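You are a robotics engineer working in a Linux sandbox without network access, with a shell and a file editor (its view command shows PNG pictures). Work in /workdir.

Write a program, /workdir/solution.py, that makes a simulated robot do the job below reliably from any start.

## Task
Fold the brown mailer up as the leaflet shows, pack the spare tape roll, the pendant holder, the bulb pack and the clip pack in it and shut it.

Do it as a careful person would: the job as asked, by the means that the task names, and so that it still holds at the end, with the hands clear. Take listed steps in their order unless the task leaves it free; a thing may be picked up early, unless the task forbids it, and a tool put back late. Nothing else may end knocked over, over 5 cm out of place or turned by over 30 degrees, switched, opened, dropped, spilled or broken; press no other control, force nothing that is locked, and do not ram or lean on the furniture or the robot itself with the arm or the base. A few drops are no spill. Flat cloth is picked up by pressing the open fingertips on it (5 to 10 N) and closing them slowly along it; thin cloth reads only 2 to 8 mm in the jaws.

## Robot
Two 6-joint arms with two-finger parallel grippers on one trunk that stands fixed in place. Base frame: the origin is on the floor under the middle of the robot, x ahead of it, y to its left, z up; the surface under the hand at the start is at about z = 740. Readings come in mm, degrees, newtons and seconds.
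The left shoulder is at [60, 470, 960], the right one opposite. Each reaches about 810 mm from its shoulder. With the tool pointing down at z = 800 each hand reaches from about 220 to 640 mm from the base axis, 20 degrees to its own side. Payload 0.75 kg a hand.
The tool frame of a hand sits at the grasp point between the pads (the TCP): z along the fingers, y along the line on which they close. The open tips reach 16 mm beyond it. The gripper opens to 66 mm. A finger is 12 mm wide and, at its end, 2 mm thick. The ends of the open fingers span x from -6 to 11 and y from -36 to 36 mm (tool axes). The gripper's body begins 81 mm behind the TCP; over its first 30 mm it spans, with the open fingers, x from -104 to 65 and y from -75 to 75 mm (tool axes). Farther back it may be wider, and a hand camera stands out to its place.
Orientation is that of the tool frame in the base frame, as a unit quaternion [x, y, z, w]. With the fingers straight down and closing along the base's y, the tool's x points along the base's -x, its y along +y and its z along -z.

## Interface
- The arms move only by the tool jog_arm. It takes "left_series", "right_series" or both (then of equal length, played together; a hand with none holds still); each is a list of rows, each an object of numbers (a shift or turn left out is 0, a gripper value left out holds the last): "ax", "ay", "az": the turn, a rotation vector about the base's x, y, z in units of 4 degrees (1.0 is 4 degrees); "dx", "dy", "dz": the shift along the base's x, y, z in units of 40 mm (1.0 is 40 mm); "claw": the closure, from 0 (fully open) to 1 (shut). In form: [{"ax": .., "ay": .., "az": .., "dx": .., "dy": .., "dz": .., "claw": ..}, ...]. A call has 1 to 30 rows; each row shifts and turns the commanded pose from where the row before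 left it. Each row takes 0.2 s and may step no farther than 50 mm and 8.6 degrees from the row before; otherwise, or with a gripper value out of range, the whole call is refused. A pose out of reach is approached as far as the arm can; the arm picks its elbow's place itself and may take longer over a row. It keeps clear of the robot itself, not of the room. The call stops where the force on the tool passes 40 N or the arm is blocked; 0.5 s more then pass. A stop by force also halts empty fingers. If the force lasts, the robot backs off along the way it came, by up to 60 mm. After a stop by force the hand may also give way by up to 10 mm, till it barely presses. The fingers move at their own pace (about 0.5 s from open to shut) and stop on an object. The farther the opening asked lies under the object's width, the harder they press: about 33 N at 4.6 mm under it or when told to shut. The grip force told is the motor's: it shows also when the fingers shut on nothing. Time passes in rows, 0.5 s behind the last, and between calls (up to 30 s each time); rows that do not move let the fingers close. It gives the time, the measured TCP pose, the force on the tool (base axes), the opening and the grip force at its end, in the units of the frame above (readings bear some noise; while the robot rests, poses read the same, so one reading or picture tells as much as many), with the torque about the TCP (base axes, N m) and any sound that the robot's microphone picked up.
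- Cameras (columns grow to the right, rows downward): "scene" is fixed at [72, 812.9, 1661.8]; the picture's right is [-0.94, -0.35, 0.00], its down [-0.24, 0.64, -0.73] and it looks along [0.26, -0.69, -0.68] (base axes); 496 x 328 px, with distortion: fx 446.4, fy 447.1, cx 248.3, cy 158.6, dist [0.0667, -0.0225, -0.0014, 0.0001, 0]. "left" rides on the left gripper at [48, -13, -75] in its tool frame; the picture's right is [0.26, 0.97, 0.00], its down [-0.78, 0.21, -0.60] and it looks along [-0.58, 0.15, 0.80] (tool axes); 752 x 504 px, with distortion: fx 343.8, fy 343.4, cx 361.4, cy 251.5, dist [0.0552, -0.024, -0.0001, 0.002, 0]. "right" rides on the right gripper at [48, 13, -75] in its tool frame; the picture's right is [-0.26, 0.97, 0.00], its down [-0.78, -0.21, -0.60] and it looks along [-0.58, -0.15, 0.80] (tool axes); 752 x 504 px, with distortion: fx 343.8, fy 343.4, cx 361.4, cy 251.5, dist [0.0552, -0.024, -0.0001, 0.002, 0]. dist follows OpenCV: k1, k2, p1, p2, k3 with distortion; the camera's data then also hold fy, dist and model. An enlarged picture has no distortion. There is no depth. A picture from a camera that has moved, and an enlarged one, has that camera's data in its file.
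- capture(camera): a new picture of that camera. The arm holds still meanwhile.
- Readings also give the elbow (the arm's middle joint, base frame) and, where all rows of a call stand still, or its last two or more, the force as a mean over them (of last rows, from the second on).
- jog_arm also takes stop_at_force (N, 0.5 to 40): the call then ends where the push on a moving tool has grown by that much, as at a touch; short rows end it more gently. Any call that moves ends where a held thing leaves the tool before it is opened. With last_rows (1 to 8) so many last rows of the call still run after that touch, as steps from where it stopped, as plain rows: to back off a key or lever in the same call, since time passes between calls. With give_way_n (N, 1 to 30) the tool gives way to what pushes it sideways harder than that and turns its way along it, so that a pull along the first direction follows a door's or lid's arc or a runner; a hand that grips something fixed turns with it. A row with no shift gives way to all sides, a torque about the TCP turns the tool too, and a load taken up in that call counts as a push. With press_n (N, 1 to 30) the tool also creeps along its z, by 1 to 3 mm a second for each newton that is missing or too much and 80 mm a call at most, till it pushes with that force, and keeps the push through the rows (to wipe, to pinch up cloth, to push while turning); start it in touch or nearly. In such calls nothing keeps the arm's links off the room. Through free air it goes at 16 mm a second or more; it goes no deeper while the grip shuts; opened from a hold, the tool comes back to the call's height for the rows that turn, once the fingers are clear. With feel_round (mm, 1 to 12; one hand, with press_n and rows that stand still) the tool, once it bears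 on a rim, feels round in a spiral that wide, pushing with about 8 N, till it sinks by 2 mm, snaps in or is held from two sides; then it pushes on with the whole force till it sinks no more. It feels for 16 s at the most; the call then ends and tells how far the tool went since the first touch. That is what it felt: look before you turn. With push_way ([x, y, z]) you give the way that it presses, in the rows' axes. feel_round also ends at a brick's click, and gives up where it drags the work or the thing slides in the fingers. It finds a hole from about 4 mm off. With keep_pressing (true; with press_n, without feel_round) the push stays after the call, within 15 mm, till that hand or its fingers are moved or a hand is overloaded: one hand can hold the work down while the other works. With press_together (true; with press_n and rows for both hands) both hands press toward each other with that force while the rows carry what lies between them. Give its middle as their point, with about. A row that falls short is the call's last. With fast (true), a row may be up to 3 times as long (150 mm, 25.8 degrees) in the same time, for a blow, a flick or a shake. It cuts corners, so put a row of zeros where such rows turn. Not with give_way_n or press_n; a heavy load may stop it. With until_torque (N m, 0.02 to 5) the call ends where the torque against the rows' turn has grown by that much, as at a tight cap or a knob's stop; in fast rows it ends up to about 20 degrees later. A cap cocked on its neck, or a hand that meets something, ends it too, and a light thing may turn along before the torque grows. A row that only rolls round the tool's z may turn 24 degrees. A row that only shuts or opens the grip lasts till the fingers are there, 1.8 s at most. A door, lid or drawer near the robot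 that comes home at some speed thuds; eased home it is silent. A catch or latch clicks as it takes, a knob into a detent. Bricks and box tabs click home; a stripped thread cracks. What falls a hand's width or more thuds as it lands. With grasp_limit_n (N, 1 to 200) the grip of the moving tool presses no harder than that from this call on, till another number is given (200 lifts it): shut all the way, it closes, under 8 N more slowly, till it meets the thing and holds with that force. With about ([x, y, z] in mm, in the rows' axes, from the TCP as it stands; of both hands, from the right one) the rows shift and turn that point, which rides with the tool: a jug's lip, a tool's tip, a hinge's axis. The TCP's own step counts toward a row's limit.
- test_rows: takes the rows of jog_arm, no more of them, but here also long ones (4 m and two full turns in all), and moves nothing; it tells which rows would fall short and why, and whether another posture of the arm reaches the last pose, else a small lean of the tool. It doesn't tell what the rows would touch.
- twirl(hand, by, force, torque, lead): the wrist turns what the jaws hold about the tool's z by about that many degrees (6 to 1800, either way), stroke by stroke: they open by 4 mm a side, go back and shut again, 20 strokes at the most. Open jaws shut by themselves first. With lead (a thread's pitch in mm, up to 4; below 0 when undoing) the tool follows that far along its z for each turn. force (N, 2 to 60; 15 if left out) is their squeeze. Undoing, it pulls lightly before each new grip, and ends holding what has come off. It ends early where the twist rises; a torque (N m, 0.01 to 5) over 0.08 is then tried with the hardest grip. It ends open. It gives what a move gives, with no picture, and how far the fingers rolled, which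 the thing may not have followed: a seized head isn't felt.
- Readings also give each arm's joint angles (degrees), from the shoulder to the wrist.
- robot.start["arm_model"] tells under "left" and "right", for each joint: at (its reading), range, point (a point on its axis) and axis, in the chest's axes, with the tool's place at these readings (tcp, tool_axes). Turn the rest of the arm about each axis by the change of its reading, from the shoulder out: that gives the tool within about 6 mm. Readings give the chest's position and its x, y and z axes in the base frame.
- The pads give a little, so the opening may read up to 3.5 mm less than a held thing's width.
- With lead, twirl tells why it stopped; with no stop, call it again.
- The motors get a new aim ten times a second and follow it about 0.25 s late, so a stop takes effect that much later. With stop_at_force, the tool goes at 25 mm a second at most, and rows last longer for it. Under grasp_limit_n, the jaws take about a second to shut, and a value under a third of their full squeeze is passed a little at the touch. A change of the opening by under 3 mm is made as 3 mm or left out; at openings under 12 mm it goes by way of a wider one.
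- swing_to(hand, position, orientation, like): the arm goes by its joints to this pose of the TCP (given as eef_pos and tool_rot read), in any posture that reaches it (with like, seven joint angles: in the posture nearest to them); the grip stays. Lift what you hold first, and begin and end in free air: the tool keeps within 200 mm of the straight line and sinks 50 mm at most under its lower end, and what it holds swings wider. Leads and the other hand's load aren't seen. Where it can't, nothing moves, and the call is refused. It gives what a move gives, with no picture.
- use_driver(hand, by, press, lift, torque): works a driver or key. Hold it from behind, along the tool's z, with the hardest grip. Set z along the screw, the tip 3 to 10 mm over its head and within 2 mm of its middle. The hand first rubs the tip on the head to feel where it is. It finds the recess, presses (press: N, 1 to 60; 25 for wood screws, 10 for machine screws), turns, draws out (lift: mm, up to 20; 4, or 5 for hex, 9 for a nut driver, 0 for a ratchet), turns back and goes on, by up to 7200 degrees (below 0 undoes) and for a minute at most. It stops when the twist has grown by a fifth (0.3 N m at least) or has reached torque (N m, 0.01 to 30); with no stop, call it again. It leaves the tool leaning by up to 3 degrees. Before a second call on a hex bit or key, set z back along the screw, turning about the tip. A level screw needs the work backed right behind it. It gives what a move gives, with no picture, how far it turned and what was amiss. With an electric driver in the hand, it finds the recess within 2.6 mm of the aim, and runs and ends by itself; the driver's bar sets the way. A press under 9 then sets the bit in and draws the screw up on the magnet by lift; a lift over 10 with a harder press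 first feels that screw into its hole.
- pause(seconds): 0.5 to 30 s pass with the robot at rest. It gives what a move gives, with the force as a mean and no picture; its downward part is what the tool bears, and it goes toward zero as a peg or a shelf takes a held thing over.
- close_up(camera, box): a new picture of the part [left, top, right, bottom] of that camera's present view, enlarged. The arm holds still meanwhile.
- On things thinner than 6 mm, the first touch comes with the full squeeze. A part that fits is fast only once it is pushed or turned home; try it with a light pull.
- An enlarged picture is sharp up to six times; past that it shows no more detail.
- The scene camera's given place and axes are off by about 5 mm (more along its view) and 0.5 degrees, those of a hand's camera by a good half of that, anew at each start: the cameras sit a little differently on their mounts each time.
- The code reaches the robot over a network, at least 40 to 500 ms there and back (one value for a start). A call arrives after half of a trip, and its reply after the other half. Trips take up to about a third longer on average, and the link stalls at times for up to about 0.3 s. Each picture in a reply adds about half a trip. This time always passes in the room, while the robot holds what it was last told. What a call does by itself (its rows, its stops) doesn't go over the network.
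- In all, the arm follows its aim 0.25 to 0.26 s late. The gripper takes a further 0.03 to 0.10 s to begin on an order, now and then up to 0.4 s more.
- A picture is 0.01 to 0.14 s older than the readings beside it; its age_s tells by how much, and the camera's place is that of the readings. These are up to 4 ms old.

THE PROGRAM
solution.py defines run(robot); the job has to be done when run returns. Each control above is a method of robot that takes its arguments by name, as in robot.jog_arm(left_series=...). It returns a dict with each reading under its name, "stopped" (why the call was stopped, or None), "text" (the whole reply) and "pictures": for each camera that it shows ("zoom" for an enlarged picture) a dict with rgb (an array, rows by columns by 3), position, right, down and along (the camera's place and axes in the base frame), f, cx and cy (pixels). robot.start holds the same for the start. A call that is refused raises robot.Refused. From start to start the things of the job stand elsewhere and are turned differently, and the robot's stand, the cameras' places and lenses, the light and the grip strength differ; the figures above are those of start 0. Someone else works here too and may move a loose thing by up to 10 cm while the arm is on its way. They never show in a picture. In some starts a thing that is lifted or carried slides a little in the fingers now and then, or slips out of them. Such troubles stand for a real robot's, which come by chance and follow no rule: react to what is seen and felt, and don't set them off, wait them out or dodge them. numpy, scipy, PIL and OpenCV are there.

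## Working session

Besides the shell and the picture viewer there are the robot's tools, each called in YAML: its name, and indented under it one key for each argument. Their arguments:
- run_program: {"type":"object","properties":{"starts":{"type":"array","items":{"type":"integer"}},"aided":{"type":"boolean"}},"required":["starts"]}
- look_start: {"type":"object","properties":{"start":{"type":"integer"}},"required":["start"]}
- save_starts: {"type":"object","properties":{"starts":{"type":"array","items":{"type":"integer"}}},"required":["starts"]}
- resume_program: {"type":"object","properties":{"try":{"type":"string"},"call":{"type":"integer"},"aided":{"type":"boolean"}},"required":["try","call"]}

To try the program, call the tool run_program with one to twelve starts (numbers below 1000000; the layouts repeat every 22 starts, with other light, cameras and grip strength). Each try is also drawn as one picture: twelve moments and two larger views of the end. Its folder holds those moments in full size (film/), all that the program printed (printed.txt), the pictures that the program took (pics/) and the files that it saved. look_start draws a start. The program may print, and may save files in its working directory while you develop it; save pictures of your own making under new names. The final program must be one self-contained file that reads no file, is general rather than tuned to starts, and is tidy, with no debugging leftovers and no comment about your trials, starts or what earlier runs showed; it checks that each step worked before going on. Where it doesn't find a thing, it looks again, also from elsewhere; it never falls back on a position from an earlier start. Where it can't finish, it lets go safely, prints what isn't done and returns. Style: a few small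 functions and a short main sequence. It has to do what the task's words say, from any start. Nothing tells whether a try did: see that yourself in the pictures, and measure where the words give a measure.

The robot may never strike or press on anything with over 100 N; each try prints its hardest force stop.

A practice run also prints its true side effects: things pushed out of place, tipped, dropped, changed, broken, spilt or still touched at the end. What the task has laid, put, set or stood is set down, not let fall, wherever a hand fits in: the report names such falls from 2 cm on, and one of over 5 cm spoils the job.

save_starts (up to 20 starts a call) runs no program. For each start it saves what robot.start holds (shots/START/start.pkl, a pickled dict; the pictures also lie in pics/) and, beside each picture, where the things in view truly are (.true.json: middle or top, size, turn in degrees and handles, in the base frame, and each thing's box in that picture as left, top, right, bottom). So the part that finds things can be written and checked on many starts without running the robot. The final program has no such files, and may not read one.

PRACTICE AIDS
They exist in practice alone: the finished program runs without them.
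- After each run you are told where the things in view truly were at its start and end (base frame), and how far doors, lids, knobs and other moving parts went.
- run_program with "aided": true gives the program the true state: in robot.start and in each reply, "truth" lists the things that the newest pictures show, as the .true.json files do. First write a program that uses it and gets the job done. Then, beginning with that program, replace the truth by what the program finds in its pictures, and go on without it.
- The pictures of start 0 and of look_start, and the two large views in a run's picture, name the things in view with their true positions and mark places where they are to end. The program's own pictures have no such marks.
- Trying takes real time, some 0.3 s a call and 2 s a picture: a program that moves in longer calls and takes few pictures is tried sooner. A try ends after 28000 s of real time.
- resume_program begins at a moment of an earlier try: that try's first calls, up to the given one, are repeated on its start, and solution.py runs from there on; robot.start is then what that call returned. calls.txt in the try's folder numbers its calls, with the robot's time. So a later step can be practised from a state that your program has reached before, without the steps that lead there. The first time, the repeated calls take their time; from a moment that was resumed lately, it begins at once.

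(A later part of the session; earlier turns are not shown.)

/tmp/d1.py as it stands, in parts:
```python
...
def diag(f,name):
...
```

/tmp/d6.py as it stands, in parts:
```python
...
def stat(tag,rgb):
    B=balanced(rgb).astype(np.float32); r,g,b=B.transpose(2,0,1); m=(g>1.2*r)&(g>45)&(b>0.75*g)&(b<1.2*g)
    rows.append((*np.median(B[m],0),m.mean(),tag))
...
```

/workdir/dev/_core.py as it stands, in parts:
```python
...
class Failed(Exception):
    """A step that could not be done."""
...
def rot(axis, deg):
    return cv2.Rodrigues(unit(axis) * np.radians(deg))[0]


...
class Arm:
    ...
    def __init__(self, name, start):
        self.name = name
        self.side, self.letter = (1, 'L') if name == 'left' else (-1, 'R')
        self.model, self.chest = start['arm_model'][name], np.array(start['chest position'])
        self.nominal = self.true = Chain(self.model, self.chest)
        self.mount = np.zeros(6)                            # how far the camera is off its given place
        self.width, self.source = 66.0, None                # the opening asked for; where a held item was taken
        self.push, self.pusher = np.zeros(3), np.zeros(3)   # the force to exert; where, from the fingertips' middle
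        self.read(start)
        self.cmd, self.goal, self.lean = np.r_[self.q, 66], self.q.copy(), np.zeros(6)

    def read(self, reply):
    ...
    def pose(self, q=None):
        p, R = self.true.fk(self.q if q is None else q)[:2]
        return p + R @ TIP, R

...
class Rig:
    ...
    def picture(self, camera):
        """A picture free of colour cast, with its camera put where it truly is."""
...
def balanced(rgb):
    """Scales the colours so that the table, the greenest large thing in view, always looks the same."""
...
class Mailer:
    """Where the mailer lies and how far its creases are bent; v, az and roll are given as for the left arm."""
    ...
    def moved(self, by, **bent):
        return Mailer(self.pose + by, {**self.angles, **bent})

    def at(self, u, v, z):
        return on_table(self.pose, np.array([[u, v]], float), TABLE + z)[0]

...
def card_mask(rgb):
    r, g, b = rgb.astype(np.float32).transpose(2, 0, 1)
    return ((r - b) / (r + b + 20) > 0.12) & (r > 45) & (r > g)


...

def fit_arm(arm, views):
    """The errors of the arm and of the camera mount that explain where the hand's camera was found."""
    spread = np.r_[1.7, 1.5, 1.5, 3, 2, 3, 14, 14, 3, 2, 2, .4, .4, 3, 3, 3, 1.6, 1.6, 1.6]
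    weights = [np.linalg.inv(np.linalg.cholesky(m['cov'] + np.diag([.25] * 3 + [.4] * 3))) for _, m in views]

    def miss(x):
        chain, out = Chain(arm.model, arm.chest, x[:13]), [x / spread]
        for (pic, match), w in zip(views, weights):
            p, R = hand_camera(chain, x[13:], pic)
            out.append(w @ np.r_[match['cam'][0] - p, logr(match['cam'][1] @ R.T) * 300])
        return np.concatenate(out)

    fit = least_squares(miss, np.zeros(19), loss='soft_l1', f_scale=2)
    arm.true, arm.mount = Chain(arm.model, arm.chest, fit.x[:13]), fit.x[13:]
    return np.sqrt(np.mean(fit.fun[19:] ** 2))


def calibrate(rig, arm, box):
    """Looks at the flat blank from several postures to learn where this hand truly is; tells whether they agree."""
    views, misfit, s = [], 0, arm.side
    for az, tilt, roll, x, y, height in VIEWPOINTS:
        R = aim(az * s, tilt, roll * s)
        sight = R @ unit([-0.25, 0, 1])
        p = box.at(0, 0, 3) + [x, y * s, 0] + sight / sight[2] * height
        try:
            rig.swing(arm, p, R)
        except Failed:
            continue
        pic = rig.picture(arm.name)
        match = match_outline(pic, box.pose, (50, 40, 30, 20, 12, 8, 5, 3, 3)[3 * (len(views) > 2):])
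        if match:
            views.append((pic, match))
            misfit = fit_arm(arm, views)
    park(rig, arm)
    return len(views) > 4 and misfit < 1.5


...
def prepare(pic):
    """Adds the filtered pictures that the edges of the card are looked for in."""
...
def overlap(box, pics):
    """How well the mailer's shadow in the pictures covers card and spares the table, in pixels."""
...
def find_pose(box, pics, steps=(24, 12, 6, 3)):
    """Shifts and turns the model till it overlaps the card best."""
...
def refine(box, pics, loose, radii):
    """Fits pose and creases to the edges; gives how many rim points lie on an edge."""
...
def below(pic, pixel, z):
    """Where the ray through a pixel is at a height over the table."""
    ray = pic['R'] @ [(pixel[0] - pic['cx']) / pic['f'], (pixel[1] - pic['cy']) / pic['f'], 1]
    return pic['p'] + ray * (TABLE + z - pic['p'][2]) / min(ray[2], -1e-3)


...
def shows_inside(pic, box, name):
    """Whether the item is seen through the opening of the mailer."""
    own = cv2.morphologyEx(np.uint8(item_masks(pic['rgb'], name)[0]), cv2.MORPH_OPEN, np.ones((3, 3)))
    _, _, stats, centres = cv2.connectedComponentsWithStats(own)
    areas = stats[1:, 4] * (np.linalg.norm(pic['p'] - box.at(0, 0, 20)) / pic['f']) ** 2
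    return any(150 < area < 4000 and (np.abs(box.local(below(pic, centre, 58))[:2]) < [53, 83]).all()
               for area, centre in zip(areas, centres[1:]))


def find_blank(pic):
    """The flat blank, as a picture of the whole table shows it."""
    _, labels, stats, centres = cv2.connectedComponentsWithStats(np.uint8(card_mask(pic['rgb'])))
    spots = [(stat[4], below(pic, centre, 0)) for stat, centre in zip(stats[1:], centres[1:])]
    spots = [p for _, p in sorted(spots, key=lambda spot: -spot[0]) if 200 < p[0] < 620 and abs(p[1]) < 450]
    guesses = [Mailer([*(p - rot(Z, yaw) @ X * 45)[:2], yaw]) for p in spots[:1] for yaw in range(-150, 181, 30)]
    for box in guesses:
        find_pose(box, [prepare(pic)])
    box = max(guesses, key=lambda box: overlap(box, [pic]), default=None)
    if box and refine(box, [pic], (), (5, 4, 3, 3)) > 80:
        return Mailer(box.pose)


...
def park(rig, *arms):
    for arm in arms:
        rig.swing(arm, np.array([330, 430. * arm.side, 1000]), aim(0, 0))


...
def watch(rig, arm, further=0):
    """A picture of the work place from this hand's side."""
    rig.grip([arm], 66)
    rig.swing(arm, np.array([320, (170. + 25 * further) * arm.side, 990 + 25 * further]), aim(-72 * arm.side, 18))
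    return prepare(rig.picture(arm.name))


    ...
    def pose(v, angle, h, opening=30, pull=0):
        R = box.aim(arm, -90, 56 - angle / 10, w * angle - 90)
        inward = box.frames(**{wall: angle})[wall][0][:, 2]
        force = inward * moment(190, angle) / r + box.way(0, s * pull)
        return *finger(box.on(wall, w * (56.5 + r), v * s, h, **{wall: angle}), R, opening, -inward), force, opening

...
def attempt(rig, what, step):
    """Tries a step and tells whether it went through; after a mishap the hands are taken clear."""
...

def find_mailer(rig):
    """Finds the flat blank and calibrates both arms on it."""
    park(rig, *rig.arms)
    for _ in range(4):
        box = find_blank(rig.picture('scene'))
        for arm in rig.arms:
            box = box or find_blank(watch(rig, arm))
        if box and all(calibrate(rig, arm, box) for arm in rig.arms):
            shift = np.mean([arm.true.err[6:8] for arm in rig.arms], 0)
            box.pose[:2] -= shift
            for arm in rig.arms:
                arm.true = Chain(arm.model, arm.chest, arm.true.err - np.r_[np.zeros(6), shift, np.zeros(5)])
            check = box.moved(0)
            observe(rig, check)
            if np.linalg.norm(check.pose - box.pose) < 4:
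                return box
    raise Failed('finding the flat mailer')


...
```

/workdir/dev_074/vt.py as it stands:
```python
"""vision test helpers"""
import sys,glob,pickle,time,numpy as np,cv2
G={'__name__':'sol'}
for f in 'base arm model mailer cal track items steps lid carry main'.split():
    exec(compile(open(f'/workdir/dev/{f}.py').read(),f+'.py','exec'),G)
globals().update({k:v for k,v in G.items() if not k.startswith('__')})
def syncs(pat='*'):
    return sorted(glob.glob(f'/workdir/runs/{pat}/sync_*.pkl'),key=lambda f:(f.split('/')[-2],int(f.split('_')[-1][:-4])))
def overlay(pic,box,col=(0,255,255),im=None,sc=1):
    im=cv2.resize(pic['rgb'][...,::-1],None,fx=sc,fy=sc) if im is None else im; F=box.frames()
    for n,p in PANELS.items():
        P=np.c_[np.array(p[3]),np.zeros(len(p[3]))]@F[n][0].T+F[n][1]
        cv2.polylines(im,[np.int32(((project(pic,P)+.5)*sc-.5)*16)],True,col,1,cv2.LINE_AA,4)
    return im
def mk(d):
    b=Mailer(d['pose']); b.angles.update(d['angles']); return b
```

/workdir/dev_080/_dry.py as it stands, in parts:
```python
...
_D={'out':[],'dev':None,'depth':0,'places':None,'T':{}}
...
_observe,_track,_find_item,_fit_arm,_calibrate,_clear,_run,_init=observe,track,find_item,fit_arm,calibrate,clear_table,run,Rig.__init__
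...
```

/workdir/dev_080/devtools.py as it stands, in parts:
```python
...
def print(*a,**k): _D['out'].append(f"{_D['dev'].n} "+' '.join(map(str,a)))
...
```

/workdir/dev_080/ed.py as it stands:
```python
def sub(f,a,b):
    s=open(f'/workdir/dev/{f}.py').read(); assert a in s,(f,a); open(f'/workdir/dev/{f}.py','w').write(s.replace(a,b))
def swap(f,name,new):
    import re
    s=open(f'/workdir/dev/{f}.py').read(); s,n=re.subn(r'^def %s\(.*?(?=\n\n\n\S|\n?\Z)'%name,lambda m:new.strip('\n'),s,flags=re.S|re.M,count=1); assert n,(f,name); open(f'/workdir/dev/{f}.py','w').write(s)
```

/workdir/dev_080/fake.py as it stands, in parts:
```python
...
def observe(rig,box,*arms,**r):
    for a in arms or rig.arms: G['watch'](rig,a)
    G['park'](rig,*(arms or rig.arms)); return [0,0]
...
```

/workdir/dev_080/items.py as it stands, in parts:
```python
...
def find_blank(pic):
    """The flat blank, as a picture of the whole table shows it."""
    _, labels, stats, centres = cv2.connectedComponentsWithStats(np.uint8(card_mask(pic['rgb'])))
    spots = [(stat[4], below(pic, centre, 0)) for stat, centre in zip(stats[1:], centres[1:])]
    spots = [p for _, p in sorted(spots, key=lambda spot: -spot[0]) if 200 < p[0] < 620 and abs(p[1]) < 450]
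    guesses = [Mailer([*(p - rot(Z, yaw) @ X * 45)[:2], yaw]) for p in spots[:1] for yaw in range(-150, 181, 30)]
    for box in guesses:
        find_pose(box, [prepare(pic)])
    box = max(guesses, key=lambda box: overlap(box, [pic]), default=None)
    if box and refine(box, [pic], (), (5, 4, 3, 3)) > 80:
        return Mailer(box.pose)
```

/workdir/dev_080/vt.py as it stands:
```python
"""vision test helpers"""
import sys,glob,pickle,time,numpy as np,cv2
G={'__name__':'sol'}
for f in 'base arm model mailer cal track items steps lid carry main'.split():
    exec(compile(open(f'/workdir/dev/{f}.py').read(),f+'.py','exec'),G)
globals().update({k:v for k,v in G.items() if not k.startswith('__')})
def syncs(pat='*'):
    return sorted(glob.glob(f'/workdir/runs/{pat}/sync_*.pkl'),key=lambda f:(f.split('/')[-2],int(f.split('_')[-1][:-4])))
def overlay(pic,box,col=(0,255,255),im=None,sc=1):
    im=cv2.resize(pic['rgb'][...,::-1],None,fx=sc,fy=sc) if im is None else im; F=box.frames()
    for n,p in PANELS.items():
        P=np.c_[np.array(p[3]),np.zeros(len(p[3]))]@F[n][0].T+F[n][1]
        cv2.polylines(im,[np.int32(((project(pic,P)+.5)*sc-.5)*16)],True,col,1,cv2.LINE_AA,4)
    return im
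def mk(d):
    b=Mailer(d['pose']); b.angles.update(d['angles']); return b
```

View /workdir/v/m309.png

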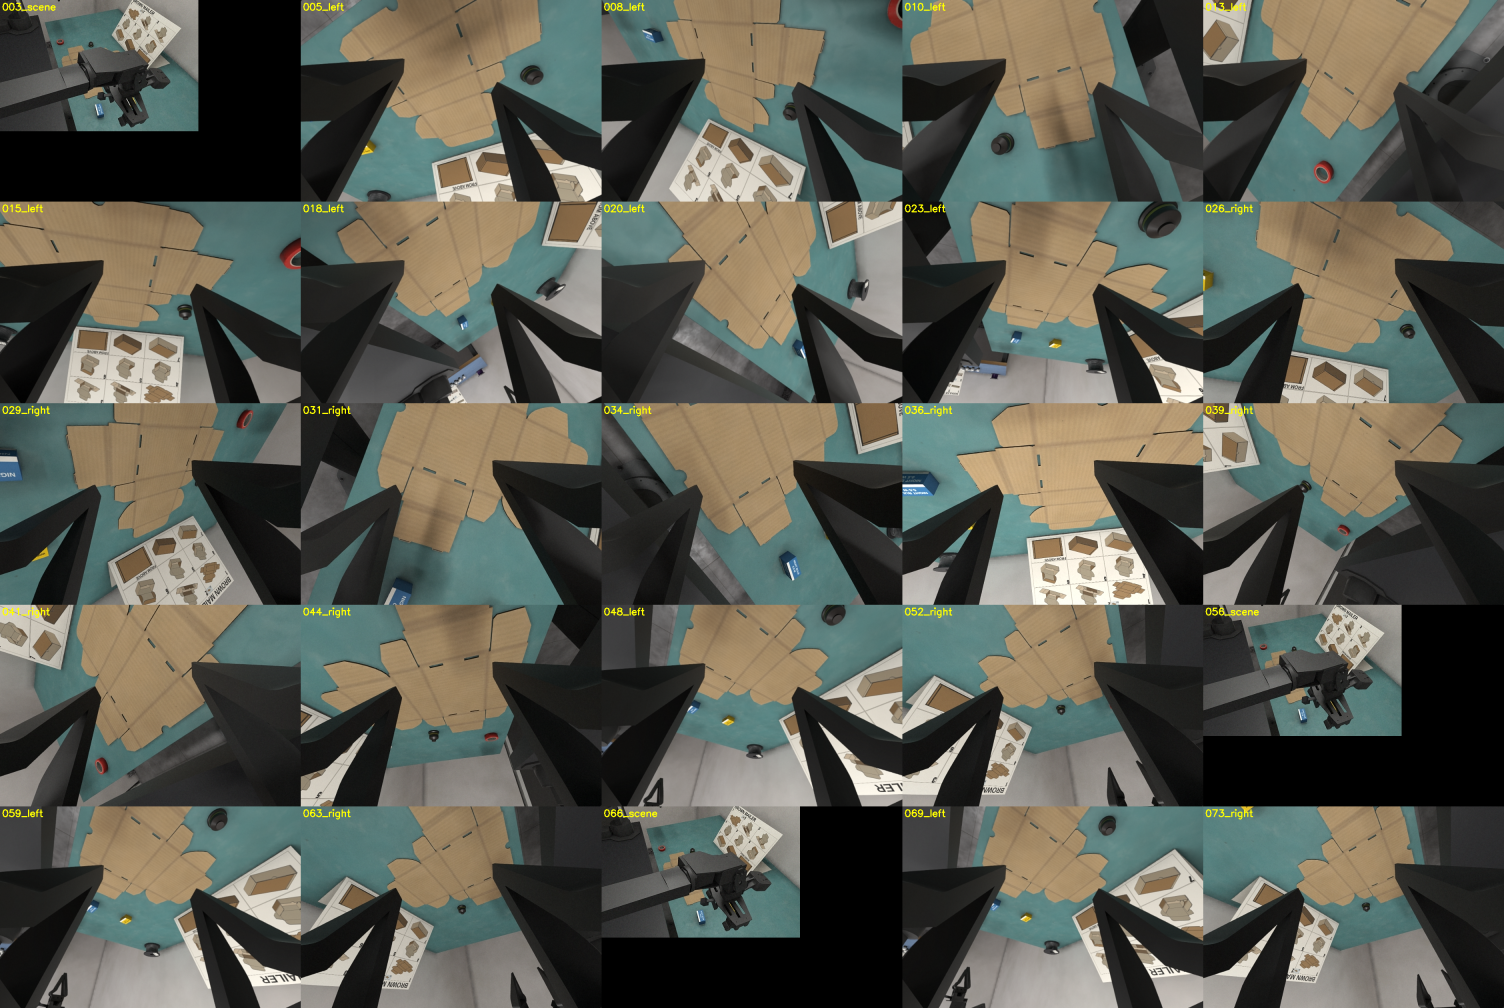

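```bash
cd /workdir && cat > dev/fb.py <<'E'
"""find_blank on the first scene picture of each start of a run"""
import sys,json; sys.path.insert(0,'/workdir/dev')
from vt import *
from PIL import Image
np.set_printoptions(precision=1,suppress=True)
def load(f):
    j=json.load(open(f[:-3]+'json')); pic={k:(np.array(v) if isinstance(v,list) else v) for k,v in j.items()}
    pic['rgb']=balanced(np.array(Image.open(f).convert('RGB'))); pic['p'],pic['R']=pic['position'],np.column_stack([pic['right'],pic['down'],pic['along']]); return pic
if __name__=='__main__':
  for d in sorted(glob.glob(f'/workdir/runs/{sys.argv[1]}')):
    f=d+'/pics/003_scene.png'; pic=load(f); b=find_blank(pic)
    print(d[-12:],pic['p'],b and b.pose, b and refine(b.moved(0),[pic],(),(3,)), b and overlap(b,[pic]), 'first',[x.split('/')[-1][:-4] for x in sorted(glob.glob(d+'/pics/0*.png'))[3:7]])
E
python3 dev/fb.py '083_*'; cat dev/devtools.py
```

```text
083_start300 [ 283.3  732.6 1319.2] [329.3  28.5   0.2] 200 6618.3555 first ['003_scene', '005_left', '008_left', '010_left']
083_start301 [ 306.3  722.7 1340.5] [325.7  22.3 -28.3] 123 4081.7542 first ['003_scene', '005_left', '008_left', '010_left']
083_start302 [  89.4  674.2 1374.9] [327.6 -15.8  -8.3] 204 11812.981 first ['003_scene', '005_left', '008_left', '010_left']
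083_start303 [ 244.3 -660.5 1454. ] None None None first ['003_scene', '006_left', '009_left', '011_left']
083_start304 [ 317.6 -607.3 1504.9] [327.4  35.4  -6.2] 231 7202.6357 first ['003_scene', '005_left', '007_left', '010_left']
083_start305 [ 237.  -660.1 1444.9] None None None first ['003_scene', '006_left', '009_left', '011_left']
083_start306 [ 210.2  659.3 1357.2] [379.1 -27.8 -28.8] 88 4652.2393 first ['003_scene', '005_left', '008_left', '010_left']
083_start307 [ 156.4 1002.2 1507.2] [338.8  41.6   2.4] 191 6545.6035 first ['003_scene', '005_left', '008_left', '010_left']
083_start308 [  26.4 -939.7 1572.6] [356.1 -36.7 -21.5] 215 7598.378 first ['003_scene', '005_left', '008_left', '010_left']
083_start309 [ 200.6 -611.1 1425.5] [354.2  21.2 178.2] 89 2116.9946 first ['003_scene', '005_left', '008_left', '010_left']
083_start310 [ 244.6 -645.1 1446.7] None None None first ['003_scene', '006_left', '009_left', '011_left']


# ---------------------------------------------------------------- development only
import os, traceback, io, sys, pickle, builtins, time
np.set_printoptions(precision=1, suppress=True, linewidth=200)
_L = {'back wall':(56.5,0),'front wall':(-56.5,0),'left outer wall':(0,93.3),'right outer wall':(0,-93.3)}
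_N = {'back wall':'back','front wall':'front','lid':'lid','tuck flap':'tuck'}
for _s in ('left','right'):
    for _a,_b in (('outer wall','outer'),('wall top','top'),('inner wall','inner'),('back ear','bear'),('front ear','fear'),('lid wing','wing')):
        _N[f'{_s} {_a}']=_b+_s[0].upper()
_D={'out':[],'dev':None,'depth':0,'places':None,'T':{}}
def print(*a,**k): _D['out'].append(f"{_D['dev'].n} "+' '.join(map(str,a)))
class Dev:
    def __init__(s, robot):
        s.r=robot; s.start=robot.start; s.Refused=robot.Refused; s.n=0; s.truth=robot.start.get('truth',[]); s.log=[]
    def __getattr__(s,k):
        def f(**a):
            out=getattr(s.r,k)(**a); s.n+=1
            if 'truth' in out: s.truth=out['truth']; _D['T'].update({t['name']:t for t in s.truth})
            fr=[f'{f.name}:{f.lineno}' for f in traceback.extract_stack() if f.filename==main.__code__.co_filename and f.name not in('f','call','play','run','main','<lambda>','<listcomp>','<genexpr>','until','observe_')][-4:]
            rig=_D.get('rig'); tips={a.name:(*a.pose(a.goal),a.push.copy()) for a in rig.arms} if rig else None
            'out of reach' in out.get('text','') and print('  !reach',fr,out['text'][:600])
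            s.log.append((s.n,k,a,dict({x:y for x,y in out.items() if x not in('pictures','text')},where=fr,goal=tips)))
            if out.get('stopped') and 'left the tool' not in out['stopped']: print('  !stopped',fr,out['stopped'][:70])
            if out.get('heard'): print('  !heard',fr[-2:],out['heard'])
            return out
        return f
def tpose(T):
    A=[];B=[];y0=None
    for t in T:
        n=t['name'][13:]
        if 'pivot' in t and n in _L: A.append(_L[n]);B.append(t['pivot'][:2])
        if t['name']=='brown mailer': A.append((0,0));B.append(t['centre'][:2]);y0=t['yaw']+90;c0=t['centre'][:2]
    if y0 is None: return np.zeros(3)
    A=np.array(A,float);B=np.array(B)
    return least_squares(lambda x:np.r_[(on_table(x,A)[:,:2]-B).ravel(),x[2]-y0],[*c0,y0]).x
def ckpt(rig,box):
    r=rig.robot
    pickle.dump((r.n,rig.clicks,box.__dict__,_D['places'],[{k:(v.__dict__ if isinstance(v,Chain) else v) for k,v in a.__dict__.items()} for a in rig.arms]),open(f'ck_{r.n}.pkl','wb'))
def restore(robot,path):
    n,clicks,b,places,arms=pickle.load(open(path,'rb')); rig=Rig.__new__(Rig); rig.robot=robot; rig.clicks=clicks; robot.n=n; rig.arms=[]
    for s in arms:
        a=Arm.__new__(Arm); a.source=None; a.letter='RL'[s['side']>0]; a.__dict__.update(s)
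        for k in('nominal','true'): c=Chain.__new__(Chain); c.__dict__.update(s[k]); setattr(a,k,c)
        rig.arms.append(a)
    rig.left,rig.right=rig.working=rig.arms; box=Mailer(b['pose'],b['angles']); _D.update(places=places,rig=rig,box=box); return rig,box,places
_observe,_track,_find_item,_fit_arm,_calibrate,_clear,_run,_init=observe,track,find_item,fit_arm,calibrate,clear_table,run,Rig.__init__
def _init2(s,robot): _init(s,robot); _D['rig']=s
Rig.__init__=_init2
def track(box,pics,**ranges):
    before=(box.pose.copy(),dict(box.angles)); t0=time.time(); n=_track(box,pics,**ranges); T=list(_D['T'].values())
    seen={_N[t['name'][13:]]:t['now'] for t in T if 'now' in t}; tp=tpose(T); _D['box']=box
    pickle.dump(dict(pics=[{k:v for k,v in p.items() if k not in('maps','card')} for p in pics],before=before,pose=tp,angles={**box.angles,**seen},seen=seen,ranges=ranges,est=(box.pose.copy(),dict(box.angles))),open(f"sync_{_D['dev'].n}.pkl",'wb'))
    fr=[f.name for f in traceback.extract_stack() if f.name not in('track','observe','until','<lambda>')][-1]
    show=lambda k,a: f"{k}={a:.0f}"+(f"({seen[k]:.0f})" if k in seen and abs(seen[k]-a)>2.5 else '' if k in seen else '?')
    print(fr,len(pics),n,np.round(box.pose).astype(int),'e',box.pose-tp if T else '',*[show(k,a) for k,a in box.angles.items() if k in ranges or abs(a-before[1][k])>4 or abs(a-seen.get(k,a))>4.5])
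    return n
def observe(rig,box,*arms,**ranges):
    _D['T']={}; pics=_observe(rig,box,*arms,**ranges)
    if not arms: ckpt(rig,box)
    return pics
def find_item(pic,name):
    p=_find_item(pic,name); t=[t for t in _D['dev'].truth if t['name'].endswith(name)]; t=t[0] if t else None
    _D.setdefault('items',[]).append((_D['dev'].n,name,{k:v for k,v in pic.items() if k not in('maps','card')},p,t))
    if p is not None or t: print('item',name,p,'e',np.r_[p[:2]-t['centre'][:2],((p[2]-t['yaw']+90)%180-90)*('pack' in name)] if t and p is not None else t and t['centre'])
    return p
def fit_arm(arm,views): _D['fit']=(len(views),_fit_arm(arm,views)); _D['views'+arm.name]=views; return _D['fit'][1]
def calibrate(rig,arm,box): _D['fit']=None; ok=_calibrate(rig,arm,box); print('cal',arm.name,ok,_D['fit'],arm.true.err); return ok
def clear_table(rig): _D['places']=_clear(rig); return _D['places']
def main(robot): _run(robot)
def run(robot):
    dev=_D['dev']=Dev(robot)
    try: main(dev)
    except Exception: print('CRASH',[f'{f.name}:{f.lineno}' for f in traceback.extract_tb(sys.exc_info()[2])][1:],traceback.format_exc().splitlines()[-1][:150])
    pickle.dump(dev.log,open('log.pkl','wb')); pickle.dump(_D.get('items',[]),open('items.pkl','wb')); open('dev.txt','w').write('\n'.join(_D['out'])+'\n'); builtins.print(_D['out'][-1][:150])
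```

```bash
cd /workdir && cat > dev/gauge.py <<'E'
import glob,re,numpy as np,sys
np.set_printoptions(precision=1,suppress=True)
A=[]
for d in sorted(glob.glob(sys.argv[1])):
    try: L=open(d+'/dev.txt').read().splitlines()
    except: continue
    c=[l for l in L if ' cal ' in l and 'True' in l][:2]; e=[l for l in L if ' e [' in l and 'find_mailer' in l]
    if len(c)<2 or not e: continue
    err=[np.array(l[l.index('[')+1:l.index(']')].split(),float) for l in c]; e=np.array(e[0].split(' e [')[1].split(']')[0].split(),float)
    th=np.degrees((err[1][6]-err[0][6])/940); A.append((th,e[2],(err[0][0]+err[1][0])/2,e[0],e[1]))
    if abs(e[2])>1.5 or len(sys.argv)>2: print(d[5:],'theta',round(th,2),'e',e,'j0',err[0][0],err[1][0],'shift',err[0][6:8],err[1][6:8])
A=np.array(A); print(len(A),'sd e yaw',A[:,1].std(),'sd after',(A[:,1]-A[:,0]).std(),'slope',np.polyfit(A[:,0],A[:,1],1),'max after',np.abs(A[:,1]-A[:,0]).max(), 'ey',A[:,4].std(),(A[:,4]-np.radians(A[:,0])*290).std())
E
python3 dev/gauge.py 'runs/0[67]*'
```

```text
070_start101 theta -3.63 e [  5.5 -17.2  -3.4] j0 3.2 -3.3 shift [15.1 25. ] [-44.4  24.8]
070_start103 theta -2.55 e [ -3.3 -15.6  -2.8] j0 1.4 -2.6 shift [38.3 38.9] [-3.5 32.7]
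071_start116 theta 1.98 e [-2.1  9.8  1.8] j0 -1.4 2.1 shift [-14.7 -20. ] [ 17.8 -19.6]
77 sd e yaw 0.683948434673225 sd after 0.46145100828602054 slope [ 0.7 -0.1] max after 0.9316212363294817 ey 4.01944632090019 2.820284947657738
```

```bash
cd /workdir && cat dev/ed.py && python3 - <<'E'
import sys; sys.path.insert(0,'dev'); from ed import *
swap('main','find_mailer','''def find_mailer(rig):
    """Finds the flat blank and calibrates both arms on it."""
    for look in range(4):
        park(rig, *rig.arms)
        for arm in rig.arms:
            arm.true, arm.mount = arm.nominal, np.zeros(6)
        pics = [watch(rig, arm, look % 3) for arm in rig.arms]
        park(rig, *rig.arms)
        box = guess_blank(pics + [prepare(rig.picture('scene'))])
        if box and all(calibrate(rig, arm, box) for arm in rig.arms):
            square_up(rig, box)
            check = box.moved(0)
            with suppress(Failed):
                observe(rig, check)
                if np.linalg.norm(check.pose - box.pose) < 4:
                    return box
    raise Failed('finding the flat mailer')
''')
sub('items','''        find_pose(box, [prepare(pic)])
''','''        find_pose(box, [pic])
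''')
open('dev/items.py','a').write('''

def guess_blank(pics):
    """The blank's rough place: the mean of those finds that agree with the one that fits all pictures best."""
    finds = [box for box in map(find_blank, pics) if box]
    if finds:
        best = max(finds, key=lambda box: overlap(box, pics)).pose
        return Mailer(np.mean([box.pose for box in finds if (np.abs(box.pose - best) < [80, 80, 20]).all()], 0))
''')
sub('cal','''def fit_arm(arm, views):''','''def fit_arm(arm):''')
sub('cal','''    weights = [np.linalg.inv(np.linalg.cholesky(m['cov'] + np.diag([.25] * 3 + [.4] * 3))) for _, m in views]''','''    weights = [np.linalg.inv(np.linalg.cholesky(m['cov'] + np.diag([.25] * 3 + [.4] * 3))) for _, m in arm.views]''')
sub('cal','zip(views, weights)','zip(arm.views, weights)')
sub('cal','''    views, misfit, s = [], 0, arm.side''','''    arm.views, misfit, s = [], 0, arm.side''')
sub('cal','[3 * (len(views) > 2):])','[3 * (len(arm.views) > 2):])')
sub('cal','''            views.append((pic, match))
            misfit = fit_arm(arm, views)''','''            arm.views.append((pic, match))
            misfit = fit_arm(arm)''')
sub('cal','''    return len(views) > 4 and misfit < 1.5
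''','''    return len(arm.views) > 4 and misfit < 1.5


def square_up(rig, box):
    """Shifts and turns the blank's rough place, and both arms with it, till the shoulders lie where they belong."""
    found = np.array([arm.true.points[0] for arm in rig.arms]) * [1, 1, 0]
    middle = np.mean([arm.nominal.points[0] for arm in rig.arms], 0) * [1, 1, 0]
    turn = np.degrees(np.arctan2(*(found[0] - found[1])[:2]))
    moved = lambda p: rot(Z, turn) @ (p - found.mean(0)) + middle
    box.pose = np.r_[moved(box.at(0, 0, 0))[:2], box.pose[2] + turn]
    for arm in rig.arms:
        for _, match in arm.views:
            match['cam'] = moved(match['cam'][0]), rot(Z, turn) @ match['cam'][1]
        fit_arm(arm)
''')
sub('arm','''        self.mount = np.zeros(6)                            # how far the camera is off its given place
''','''        self.mount, self.views = np.zeros(6), []            # how far the camera is off its place; what shows that
''')
sub('devtools',"def fit_arm(arm,views): _D['fit']=(len(views),_fit_arm(arm,views)); _D['views'+arm.name]=views; return _D['fit'][1]","def fit_arm(arm): _D['fit']=(len(arm.views),_fit_arm(arm)); return _D['fit'][1]")
sub('devtools',"for k,v in a.__dict__.items()} for a in rig.arms])","for k,v in a.__dict__.items() if k!='views'} for a in rig.arms])")
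E
cat dev/fake.py | head -80; python3 - <<'E'
import pickle,numpy as np,glob
s=pickle.load(open(sorted(glob.glob('/workdir/shots/*/start.pkl'))[0],'rb'))
for n in ('left','right'): print(s['arm_model'][n]['point'][0], s['arm_model'][n]['axis'][0], s['chest position'])
E
```

```text
def sub(f,a,b):
    s=open(f'/workdir/dev/{f}.py').read(); assert a in s,(f,a); open(f'/workdir/dev/{f}.py','w').write(s.replace(a,b))
def swap(f,name,new):
    import re
    s=open(f'/workdir/dev/{f}.py').read(); s,n=re.subn(r'^def %s\(.*?(?=\n\n\n\S|\n?\Z)'%name,lambda m:new.strip('\n'),s,flags=re.S|re.M,count=1); assert n,(f,name); open(f'/workdir/dev/{f}.py','w').write(s)
"""dry run of solution.py: perfect arms, no pictures; reports table/platform/hand clearances"""
import sys, runpy, numpy as np, pickle, traceback
from scipy.spatial import cKDTree
src=open('/workdir/dev/_dry.py').read(); G={'__name__':'sol'}; exec(compile(src,'solution.py','exec'),G)
def hull(op):
    P=[]
    for d in np.arange(10,96,10):
        w=6+22*min(d,70)/70; t=min(1.5+20.5*d/50,25)
        P+=[(x+2.9*(d<30),s*(op/2+t),d) for x in(-w,w) for s in(-1,1)]
    P+=[(x,y,d) for x in(-22,22) for y in np.linspace(-75,75,7) for d in(95,122)]
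    P+=[(x,y,d) for x in(45,65) for y in(-30,0,30) for d in(85,105)]
    P+=[(x,y,d) for x in(-104,-70,-40) for y in(-22,22) for d in(125,165)]
    P+=[(x,y,d) for x in(-30,30) for y in(-30,30) for d in(150,185,216,245)]
    P=np.array(P,float); P[:,2]=16-P[:,2]; return P
def pts(a,q):
    p,R=a.true.fk(q[:6])[:2]; return p+hull(q[6] if len(q)>6 else a.width)@R.T
worst={}; BEND={}
import cv2
def samp(poly):
    poly=np.float32(poly); lo,hi=poly.min(0),poly.max(0)
    P=[(u,v,0) for u in np.linspace(lo[0],hi[0],int((hi[0]-lo[0])/8)+2) for v in np.linspace(lo[1],hi[1],int((hi[1]-lo[1])/8)+2) if cv2.pointPolygonTest(poly,(float(u),float(v)),True)>-.1]
    return np.array(P+[(*q,0) for q in poly])
SAMP={n:samp(p[3]) for n,p in G['PANELS'].items()}
def check(rig,qs):
    P={a:pts(a,qs.get(a,a.q)) for a in rig.arms}
    fr=[f for f in traceback.extract_stack() if f.filename=='solution.py' and f.name not in ('move','swing','play','grip','settle','carry','press','lift')][-1:]; key='/'.join(f'{f.name}:{f.lineno}' for f in fr)
    out={'hands':cKDTree(P[rig.left]).query(P[rig.right])[0].min()-25}
    for a in qs:
        out['table'+a.name[0]]=P[a][:,2].min()-742; out['platform'+a.name[0]]=np.maximum(188-P[a][:,0],-1e9).__neg__().clip(None,1e9).__array__()[P[a][:,2]<843].min() if (P[a][:,2]<843).any() else 99
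    box=BOX
    if box is not None:
        F=box.frames()
        for a in qs:
            p,R=a.true.fk(qs[a][:6])[:2]; op=qs[a][6]/2 if len(qs[a])>6 else a.width/2
            for n,S in SAMP.items():
                T=((S@F[n][0].T+F[n][1])-p)@R; T[:,2]=16-T[:,2]; T[:,1]=abs(T[:,1])
                for part,lo,hi in (('rail',(-22,-1e3,95),(22,75,122)),('cam',(20,-1e3,82),(65,30,108)),('dummy',(-104,-1e3,125),(-20,22,165)),('body',(-30,-1e3,122),(30,30,245)),('finger',(-24,op,50),(24,op+24,95))):
                    d=np.maximum(np.array(lo)-T,T-np.array(hi)).max(1).min()-4
                    if d<0: out[a.name[0]+part+'-'+n]=d
    for k,v in out.items():
        if v<0: worst[(key,k)]=min(worst.get((key,k),0),round(v))
Rig=G['Rig']
def play(rig,cmds,**o):
    n=max(len(c) for c in cmds.values()); rig.robot.n+=1; rig.robot.rows+=n
    rig.robot.sum+=sum(np.abs(np.array(c)).sum() for c in cmds.values())
    for a,c in cmds.items():
        Q=np.array([a.cmd]+list(c)); w=[f.name for f in traceback.extract_stack() if f.filename=='solution.py' and f.name not in ('move','swing','play','grip','settle','carry','press','lift')][-1]+a.letter
        b=BEND.setdefault(w,[99,0,99]); b[0]=min(b[0],np.abs(Q[:,4]).min()); b[1]=max(b[1],np.abs(np.diff(Q[:,:6],axis=0)).max()); b[2]=min(b[2],np.minimum(Q[:,:6]-a.nominal.range[:,0],a.nominal.range[:,1]-Q[:,:6]).min())
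    for k in range(n):
        check(rig,{a:c[min(k,len(c)-1)] for a,c in cmds.items()})
    for a,c in cmds.items(): a.cmd=c[-1]; a.q=a.goal.copy(); a.opening=a.width or 30.
def swing(rig,arm,p,R,flip=False):
    q=arm.solve(p,R,arm.nominal.posture(p-R@G['TIP'],R,flip)); rig.robot.n+=1; rig.robot.sum+=np.abs(q).sum()
    if '-q' in sys.argv: print('swing',arm.name,np.round(q))
    arm.q=arm.goal=q; arm.cmd=np.r_[q,arm.width]; check(rig,{arm:q})
def commands(a,path,relax):
    a.goal=path[-1][:6]; a.push=path[-1][6:9]; a.width=path[-1][9]; return [np.r_[p[:6],p[9]] for p in path]
G['Arm'].commands=commands
Rig.clicks=property(lambda s:2*s.robot.n,lambda s,v:None); Rig.call=lambda *a,**k:{'stopped':None}; Rig.play=play; Rig.swing=swing; Rig.picture=lambda *a,**k:None
BOX=G['Mailer']([342,-2,11.]); G['print']=print
def observe(rig,box,*arms,**r):
    for a in arms or rig.arms: G['watch'](rig,a)
    G['park'](rig,*(arms or rig.arms)); return [0,0]
G['observe']=observe; G['prepare']=lambda p:p; G['find_blank']=lambda p:BOX; G['calibrate']=lambda *a:True; G['ckpt']=lambda *a:None
IT={'tape roll':[300,250,0.],'pendant holder':[480,215,0.],'bulb pack':[312,-340,20.],'clip pack':[409,-285,-40.]}
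G['shows_inside']=lambda *a:True; G['find_item']=lambda pic,n:np.array((G['_D']['places'] or IT).get(n,IT[n]))
_pinch=G['pinch_up']
def pinch(rig,box,arm,u,v,az,turn=36):
    _pinch(rig,box,arm,u,v,az); box.angles[('inner' if v>200 else 'bear' if u>0 else 'fear')+'RL'[arm.side>0]]=.575*(turn-13)
G['pinch_up']=pinch
_ears=G['fold_ears']
def ears(rig,box,a,b): _ears(rig,box,a,b); box.angles.update(back=84 if a.side<0 else 90,front=84 if a.side<0 else 90)
G['fold_ears']=ears
_stand=G['stand_wall']
def stand(rig,box,a,w): _stand(rig,box,a,w); box.angles[w]=90
G['stand_wall']=stand
_restore=G['restore']
def restore(*a):
    global BOX
    out=_restore(*a); BOX=out[1]; return out
[60.0, 470.0, -48.1] [0.0, 0.0, -1.0] [0.1, 0.0, 959.9]
[60.0, -470.0, -48.0] [0.0, 0.0, 1.0] [0.1, 0.0, 959.9]
```

```bash
cd /workdir && python3 - <<'E'
import sys; sys.path.insert(0,'dev'); from ed import *
swap('main','find_mailer','''def lies_still(rig, box, arm):
    """Whether this hand's camera shows the mailer just where the model has it."""
    check = box.moved(0)
    return attempt(rig, 'looking at the mailer', lambda: observe(rig, check, arm)) and max(abs(check.pose - box.pose)) < 4


def find_mailer(rig):
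    """Finds the flat blank and calibrates both arms on it."""
    park(rig, *rig.arms)
    for look in range(4):
        for arm in rig.arms:
            arm.true, arm.mount = arm.nominal, np.zeros(6)
        pics = [watch(rig, arm, look % 3) for arm in rig.arms]
        park(rig, *rig.arms)
        box = guess_blank(pics + [prepare(rig.picture('scene'))])
        if box and all(calibrate(rig, arm, box) for arm in rig.arms):
            square_up(rig, box)
            if all(lies_still(rig, box, arm) for arm in rig.arms):
                return box
    raise Failed('finding the flat mailer')
''')
sub('main','''    return attempt(rig, 'looking at the mailer', lambda: observe(rig, check, arm)) and max(abs(check.pose - box.pose)) < 4
''','''    seen = attempt(rig, 'looking at the mailer', lambda: observe(rig, check, arm))
    return seen and np.linalg.norm(check.pose - box.pose) < 4
''')
sub('fake',"G['find_blank']=lambda p:BOX;","G['guess_blank']=lambda p:BOX; G['square_up']=lambda *a:None;")
E
cat > dev/fb2.py <<'E'
"""guess_blank on the first scene and the first two watch pictures of earlier runs"""
import sys; sys.path.insert(0,'/workdir/dev')
from fb import *
import os
from multiprocessing import Pool
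def one(d):
    n=int(d.split('start')[-1]); fs=sorted(glob.glob(d+'/pics/*.png'),key=lambda f:int(f.split('/')[-1].split('_')[0]))[3:]
    T=json.load(open(glob.glob(f'/workdir/shots/{n%22}/pics/*scene.true.json')[0])); T=T if isinstance(T,list) else T['things']
    t=[t for t in T if t['name']=='brown mailer'][0]; tp=np.r_[(t.get('centre') or t['middle'])[:2],t['yaw']+90]
    def first(side,s):
        return next(f for f in fs if f.endswith(side+'.png') and np.linalg.norm(np.array(json.load(open(f[:-3]+'json'))['position'])-[285,230*s,1063])<45)
    try: pics=[prepare(load(f)) for f in (first('left',1),first('right',-1),next(f for f in fs if 'scene' in f))]
    except StopIteration: return
    t0=time.time(); b=guess_blank(pics); dt=time.time()-t0; F=[find_blank(p) for p in pics]
    return n,b and b.pose-tp,[f and np.round(f.pose-tp).astype(int) for f in F],[f and round(overlap(f,pics)/1000) for f in F],round(dt)
with Pool(6) as P:
    for r in P.map(one,sorted(sum((glob.glob(f'/workdir/runs/{a}_start*') for a in sys.argv[1:]),[]))):
        if r: print(r[0],r[1],*r[2],r[3],r[4])
E
ls shots/0 shots/0/pics; nproc; OMP_NUM_THREADS=1 python3 dev/fb2.py 083 074 075 070
```

```text
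shots/0:
pics
start.pkl

shots/0/pics:
000_left.json
000_left.png
000_left.true.json
000_right.json
000_right.png
000_right.true.json
000_scene.json
000_scene.png
000_scene.true.json
2
100 [  8.7 -12.8   0.9] None None [  9 -13   1] [None, None, 129] 10
101 [-5.8  0.2 -3.4] [-8  8 -3] [-3 -8 -3] None [129, 128, None] 8
102 [-4.2  6.6 -0.3] None [-2 12  0] [-7  1  0] [None, 126, 128] 10
103 [14.7 21.2 -2.6] None [15 21 -3] None [None, 138, None] 8
104 [2.2 7.7 0.3] [6 3 2] [-2 16 -1] [2 4 0] [129, 132, 129] 8
107 [ -2.8 -13.5   1.5] [-3 -1  1] [  1 -25   3] [ -7 -14   1] [132, 131, 130] 10
110 [5.1 7.4 0.5] [6 8 1] None [4 7 0] [127, None, 127] 9
111 [ 8.4 -1.   0.3] [9 1 1] [15  0  1] [ 1 -4 -1] [132, 133, 124] 9
112 [ 1.1 12.4 -0.6] [-7 12  1] [ 8 19 -2] [ 3  6 -1] [138, 132, 129] 9
113 [8.1 3.3 2.3] [6 2 4] None [10  5  0] [134, None, 128] 9
114 [1.1 1.5 0.4] [12 -6  0] [-2  1  1] [-7  9  0] [144, 151, 143] 7
115 [-9.6  6.8  0.2] [-8  3  1] [-7  7 -1] [-14  10   0] [143, 144, 143] 9
200 [-2.1 17.7 -0.3] [-5 15  1] [ 0 16 -2] [-1 23  0] [137, 133, 133] 8
201 [2.8 0.2 2.3] [4 6 4] None [ 2 -6  0] [138, None, 128] 5
202 [ 8.  -6.8 -0.2] [ 10 -11   0] [-3 -3  0] [18 -7 -1] [113, 112, 108] 8
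203 [-8.9  0.9  0.1] [-12   0   1] [-11   5  -1] [-4 -3  0] [149, 150, 143] 9
204 [ 0.6  3.8 -0.6] [  2 -17   2] [ 1 17 -2] [-1 12 -1] [126, 123, 125] 10
205 [ 4.4 -2.3  0.8] [  2 -20   1] [12 14  1] [ 0 -1  0] [130, 127, 126] 8
206 [-0.7 -5.9  3.1] [-5  8  0] [  4 -19   6] None [130, 125, None] 11
207 [-3.2 12.3 -0.9] [-3 21  0] [ 2  7 -3] [-9  9  0] [140, 137, 136] 9
208 [1.6 3.7 0.3] [-8  2 -1] [8 7 1] [5 1 0] [138, 139, 139] 7
209 [-6.5 -7.6 -0. ] [ -6 -11  -1] [-19  -6   1] [ 6 -6  0] [138, 135, 124] 9
210 [ -6.6 -10.    0.1] None None [ -7 -10   0] [None, None, 128] 8
211 [-3.1 -0.9 -1.5] [-2  5 -3] None [-5 -6  0] [139, None, 136] 8
212 [-2.2 -2.   1.9] [ -7 -33   5] [-2 14  0] [ 2 13  0] [119, 120, 119] 9
213 [ 7.2 11.2 -2.4] [ 9 12 -4] [14 13 -3] [-2  8  0] [152, 152, 150] 9
214 [6.5 6.5 0.5] [12  3  2] [ 1 13 -1] [7 3 0] [131, 133, 131] 10
215 [3.6 1.8 0.4] [11  2  4] [-4 -5 -2] [4 9 0] [137, 138, 137] 10
216 [-1.2  3.6  1. ] [-4 -6  3] [-2  3  0] [ 2 15  0] [131, 131, 124] 11
217 [-1.1 -7.9  1.3] [-3  1  1] [  9 -23   2] [-9 -1  1] [132, 130, 130] 9
218 [5.1 0.2 0.4] [10  5  2] None [ 0 -4 -1] [110, None, 108] 6
219 [ 4.2 -6.3  1.4] [-10  -6   1] [8 8 3] [ 15 -20   1] [123, 118, 112] 11
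220 [ 4.6 20.7 -0. ] [ 2 12  1] [ 5 33 -1] [ 6 18  0] [137, 132, 136] 8
221 [ 7.6 -4.8  0.9] [14 -2  1] [13 -4  2] [-4 -9  0] [130, 130, 114] 11
300 [-3.4  1.3 -0.4] None [-3 13  0] [ -4 -10  -1] [None, 121, 124] 10
301 [ 5.6 12.9 -2.1] [11 19 -4] [15 19 -3] [-8  1  1] [141, 142, 132] 7
302 [7.5 2.3 0.1] [8 1 2] [ 6  7 -1] [ 9 -1  0] [141, 141, 139] 9
303 [ 2.2 -2.3  0.6] [9 2 4] [-5 -7 -2] None [120, 123, None] 9
304 [-5.4 -4.3  1. ] [ -4 -16   3] [-3  3  0] [-10   0   0] [132, 132, 131] 7
305 [ 0.5 -7.6  1.1] [-7  0  1] [  8 -15   1] None [129, 127, None] 8
306 [7.7 6.8 0.6] [7 5 1] None [8 8 0] [117, None, 116] 7
307 [4.2 9.6 1.1] [-7 -1  1] [12 11  2] [ 7 19  0] [129, 126, 124] 6
308 [ 2.3 18.3  0.2] [ 6 13  1] [ 2 26  0] [-2 16  0] [135, 132, 133] 8
309 [12.5 -2.3  1.5] [13  3  1] [12 -8  2] [  3  -1 179] [129, 128, 88] 7
310 [ 6.9 15.8 -1.4] None [ 7 16 -1] None [None, 126, None] 8
```

```bash
cd /workdir && python3 - <<'E'
import sys; sys.path.insert(0,'dev'); from ed import *
swap('items','find_blank','''def find_blank(pic):
    """The flat blank, as far as one picture shows it."""
    _, labels, stats, centres = cv2.connectedComponentsWithStats(np.uint8(card_mask(pic['rgb'])))
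    spots = [(stat[4], below(pic, centre, 0)) for stat, centre in zip(stats[1:], centres[1:])]
    spots = [p for _, p in sorted(spots, key=lambda spot: -spot[0]) if 200 < p[0] < 620 and abs(p[1]) < 450]
    guesses = [Mailer([*(p - rot(Z, yaw) @ X * 45)[:2], yaw]) for p in spots[:1] for yaw in range(-150, 181, 30)]
    for box in guesses:
        find_pose(box, [pic])
    return max(guesses, key=lambda box: overlap(box, [pic]), default=None)
'''.replace('_, labels, stats','_, _, stats'))
swap('items','guess_blank','''def guess_blank(pics):
    """The blank's rough place: the mean of the finds that account for most of the card in all the pictures."""
    card = sum(4 * pic['card'].clip(0).sum() for pic in pics)
    finds = [(overlap(box, pics) / card, box.pose) for box in map(find_blank, pics) if box]
    best, pose = max(finds, key=lambda find: find[0], default=(0, None))
    if best > 0.5:
        return Mailer(np.mean([other for _, other in finds if (np.abs(other - pose) < [60, 60, 15]).all()], 0))
''')
sub('fb2',"[f and round(overlap(f,pics)/1000) for f in F]","[f and round(100*overlap(f,pics)/sum(4*p['card'].clip(0).sum() for p in pics)) for f in F]")
sub('fb2','Pool(6)','Pool(2)')
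E
OMP_NUM_THREADS=1 python3 dev/fb2.py 083 074 075 070
```

```text
100 [  4.6 -21.3   2.2] [  1 -26   5] [  4 -26   1] [  9 -12   0] [81, 81, 78] 3
101 [-4.6  1.5 -1.8] [-10   7  -3] [-5 -9 -4] [1 7 1] [81, 81, 77] 3
102 [-5.7 -2.8  1. ] [-10 -26   4] [-1 17 -1] [-7  1  0] [77, 74, 77] 3
103 [ 8.6 22.4 -4. ] [ 5 22 -6] [13 23 -2] [ 336 -151   77] [77, 80, 7] 3
104 [ 0.4  8.6 -0.4] [4 8 1] [-2 15  0] [ 0  3 -2] [85, 86, 82] 3
107 [ -2.8 -12.7   1.6] [-4 -1  1] [  1 -25   2] [ -6 -13   1] [83, 82, 82] 3
110 [ 4.9 12.2  0.4] [7 9 0] [ 1 17  2] [ 7 11 -1] [82, 81, 82] 3
111 [ 8.6 -2.2  0.6] [9 0 1] [14 -1  1] [ 4 -5  0] [84, 85, 81] 3
112 [ 0.9 13.1 -0.8] [-8 12  1] [ 8 20 -2] [ 3  8 -1] [83, 79, 77] 3
113 [ 5.4 10.7  1.6] [6 3 4] [ 0 26  0] [10  4  1] [77, 76, 74] 2
114 [0.6 2.2 0.2] [11 -6  0] [-2  3  1] [-6 10  0] [77, 80, 77] 3
115 [-12.2   7.6   0. ] [-8  5  1] [-14   5   0] [-14  13   0] [80, 81, 79] 3
200 [-0.4 18.2 -0.8] [-7 13  1] [ 4 17 -2] [ 2 25 -1] [86, 82, 82] 3
201 [4.3 9.1 1.2] [4 6 4] [ 8 27 -2] [ 1 -5  1] [80, 78, 75] 3
202 [ 9.2 -6.4 -0.6] [  9 -11   0] [ 0 -3  0] [19 -5 -1] [83, 84, 79] 3
203 [-10.4   0.6   0.4] [-11   0   2] [-17   4   0] [-4 -3  0] [81, 82, 78] 2
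204 [-1.1  3.5 -0.6] [ -2 -18   1] [ 1 14 -2] [-2 14 -1] [76, 75, 74] 3
205 [ 4.  -3.5  1. ] [  2 -22   1] [12 13  2] [-2 -2  1] [76, 75, 74] 3
206 [ 1.4 -2.7  1.2] [-6  6  0] [  5 -12   4] [ 5 -2 -1] [79, 77, 76] 3
207 [-5.2 13.9 -1.4] [-9 26 -1] [ 2  9 -4] [-9  7  1] [79, 79, 78] 3
208 [1.3 2.6 0.8] [-8  1  0] [8 6 2] [4 1 1] [77, 77, 77] 3
209 [-6.1 -9.3  0.4] [ -4 -13   0] [-20  -7   1] [ 6 -8  1] [83, 82, 76] 3
210 [ -2.  -18.7   1.8] [  3 -20   5] [ -1 -24   0] [ -8 -12   0] [81, 82, 81] 3
211 [-1.8 -3.1 -1.8] [-3  4 -3] [ 1 -5 -4] [-3 -7  1] [80, 79, 77] 3
212 [-1.2  0.4  1.8] [ -7 -29   5] [ 0 16  0] [ 3 14  0] [75, 74, 74] 3
213 [ 6.2 13.7 -3. ] [ 6 17 -6] [15 17 -3] [-3  7  0] [80, 81, 79] 2
214 [7.2 6.7 0.8] [13  4  2] [ 1 13  0] [8 4 1] [83, 85, 84] 3
215 [4.2 3.4 0.4] [11  1  4] [-3 -1 -3] [ 4 10  0] [79, 81, 79] 3
216 [-1.4  4.2  1.2] [-3 -2  2] [-3  1  0] [ 2 14  1] [85, 85, 80] 3
217 [-2.5 -9.   1.2] [-6  3  0] [  7 -24   2] [-9 -6  1] [85, 84, 83] 3
218 [-7.  11.2 -1.8] [10  3  1] [-31  35  -6] [ 0 -5 -1] [68, 68, 67] 2
219 [ 3.6 -3.4  1.2] [-12  -2   0] [9 8 3] [ 14 -17   0] [78, 75, 72] 3
220 [ 4.5 19.3  0. ] [ 2 13  0] [ 4 27  0] [ 8 18 -1] [84, 83, 82] 2
221 [ 8.2 -7.5  1.4] [15 -3  1] [14 -6  2] [ -4 -14   1] [84, 84, 74] 3
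300 [-4.5 -6.8  1. ] [ -5 -23   4] [-4 14  0] [ -4 -12  -1] [78, 76, 77] 3
301 [ 6.8 13.9 -2.6] [ 9 21 -6] [19 21 -3] [-8  0  1] [80, 80, 75] 2
302 [ 6.8  3.6 -0.4] [6 4 1] [ 5 10 -2] [ 9 -3  0] [88, 88, 86] 2
303 [-2.  -3.7  1.6] [9 2 4] [-13  -9  -1] [  96   25 -118] [75, 75, 65] 3
304 [-5.6 -4.2  0.8] [ -5 -14   2] [-2  1  0] [-9  1  0] [86, 86, 85] 2
305 [-1.  -5.4  1.6] [-8  0  1] [  7 -17   2] [-1  0  1] [83, 82, 82] 3
306 [-4.5 11.3 -1.4] [6 4 1] [-29  23  -6] [10  6  0] [73, 72, 72] 2
307 [2.8 9.5 1.2] [-9  0  0] [11 10  3] [ 6 18  0] [79, 78, 77] 2
308 [ 2.8 17.9  0.4] [ 6 13  0] [ 5 22  0] [-2 19  0] [85, 84, 83] 3
309 [12.7 -3.2  1.6] [13  2  1] [12 -8  2] [  1  -2 180] [84, 83, 56] 3
310 [-0.9 12.6  0.6] [-8  7  2] [ 6 18 -1] [  2   9 180] [84, 81, 53] 3
```

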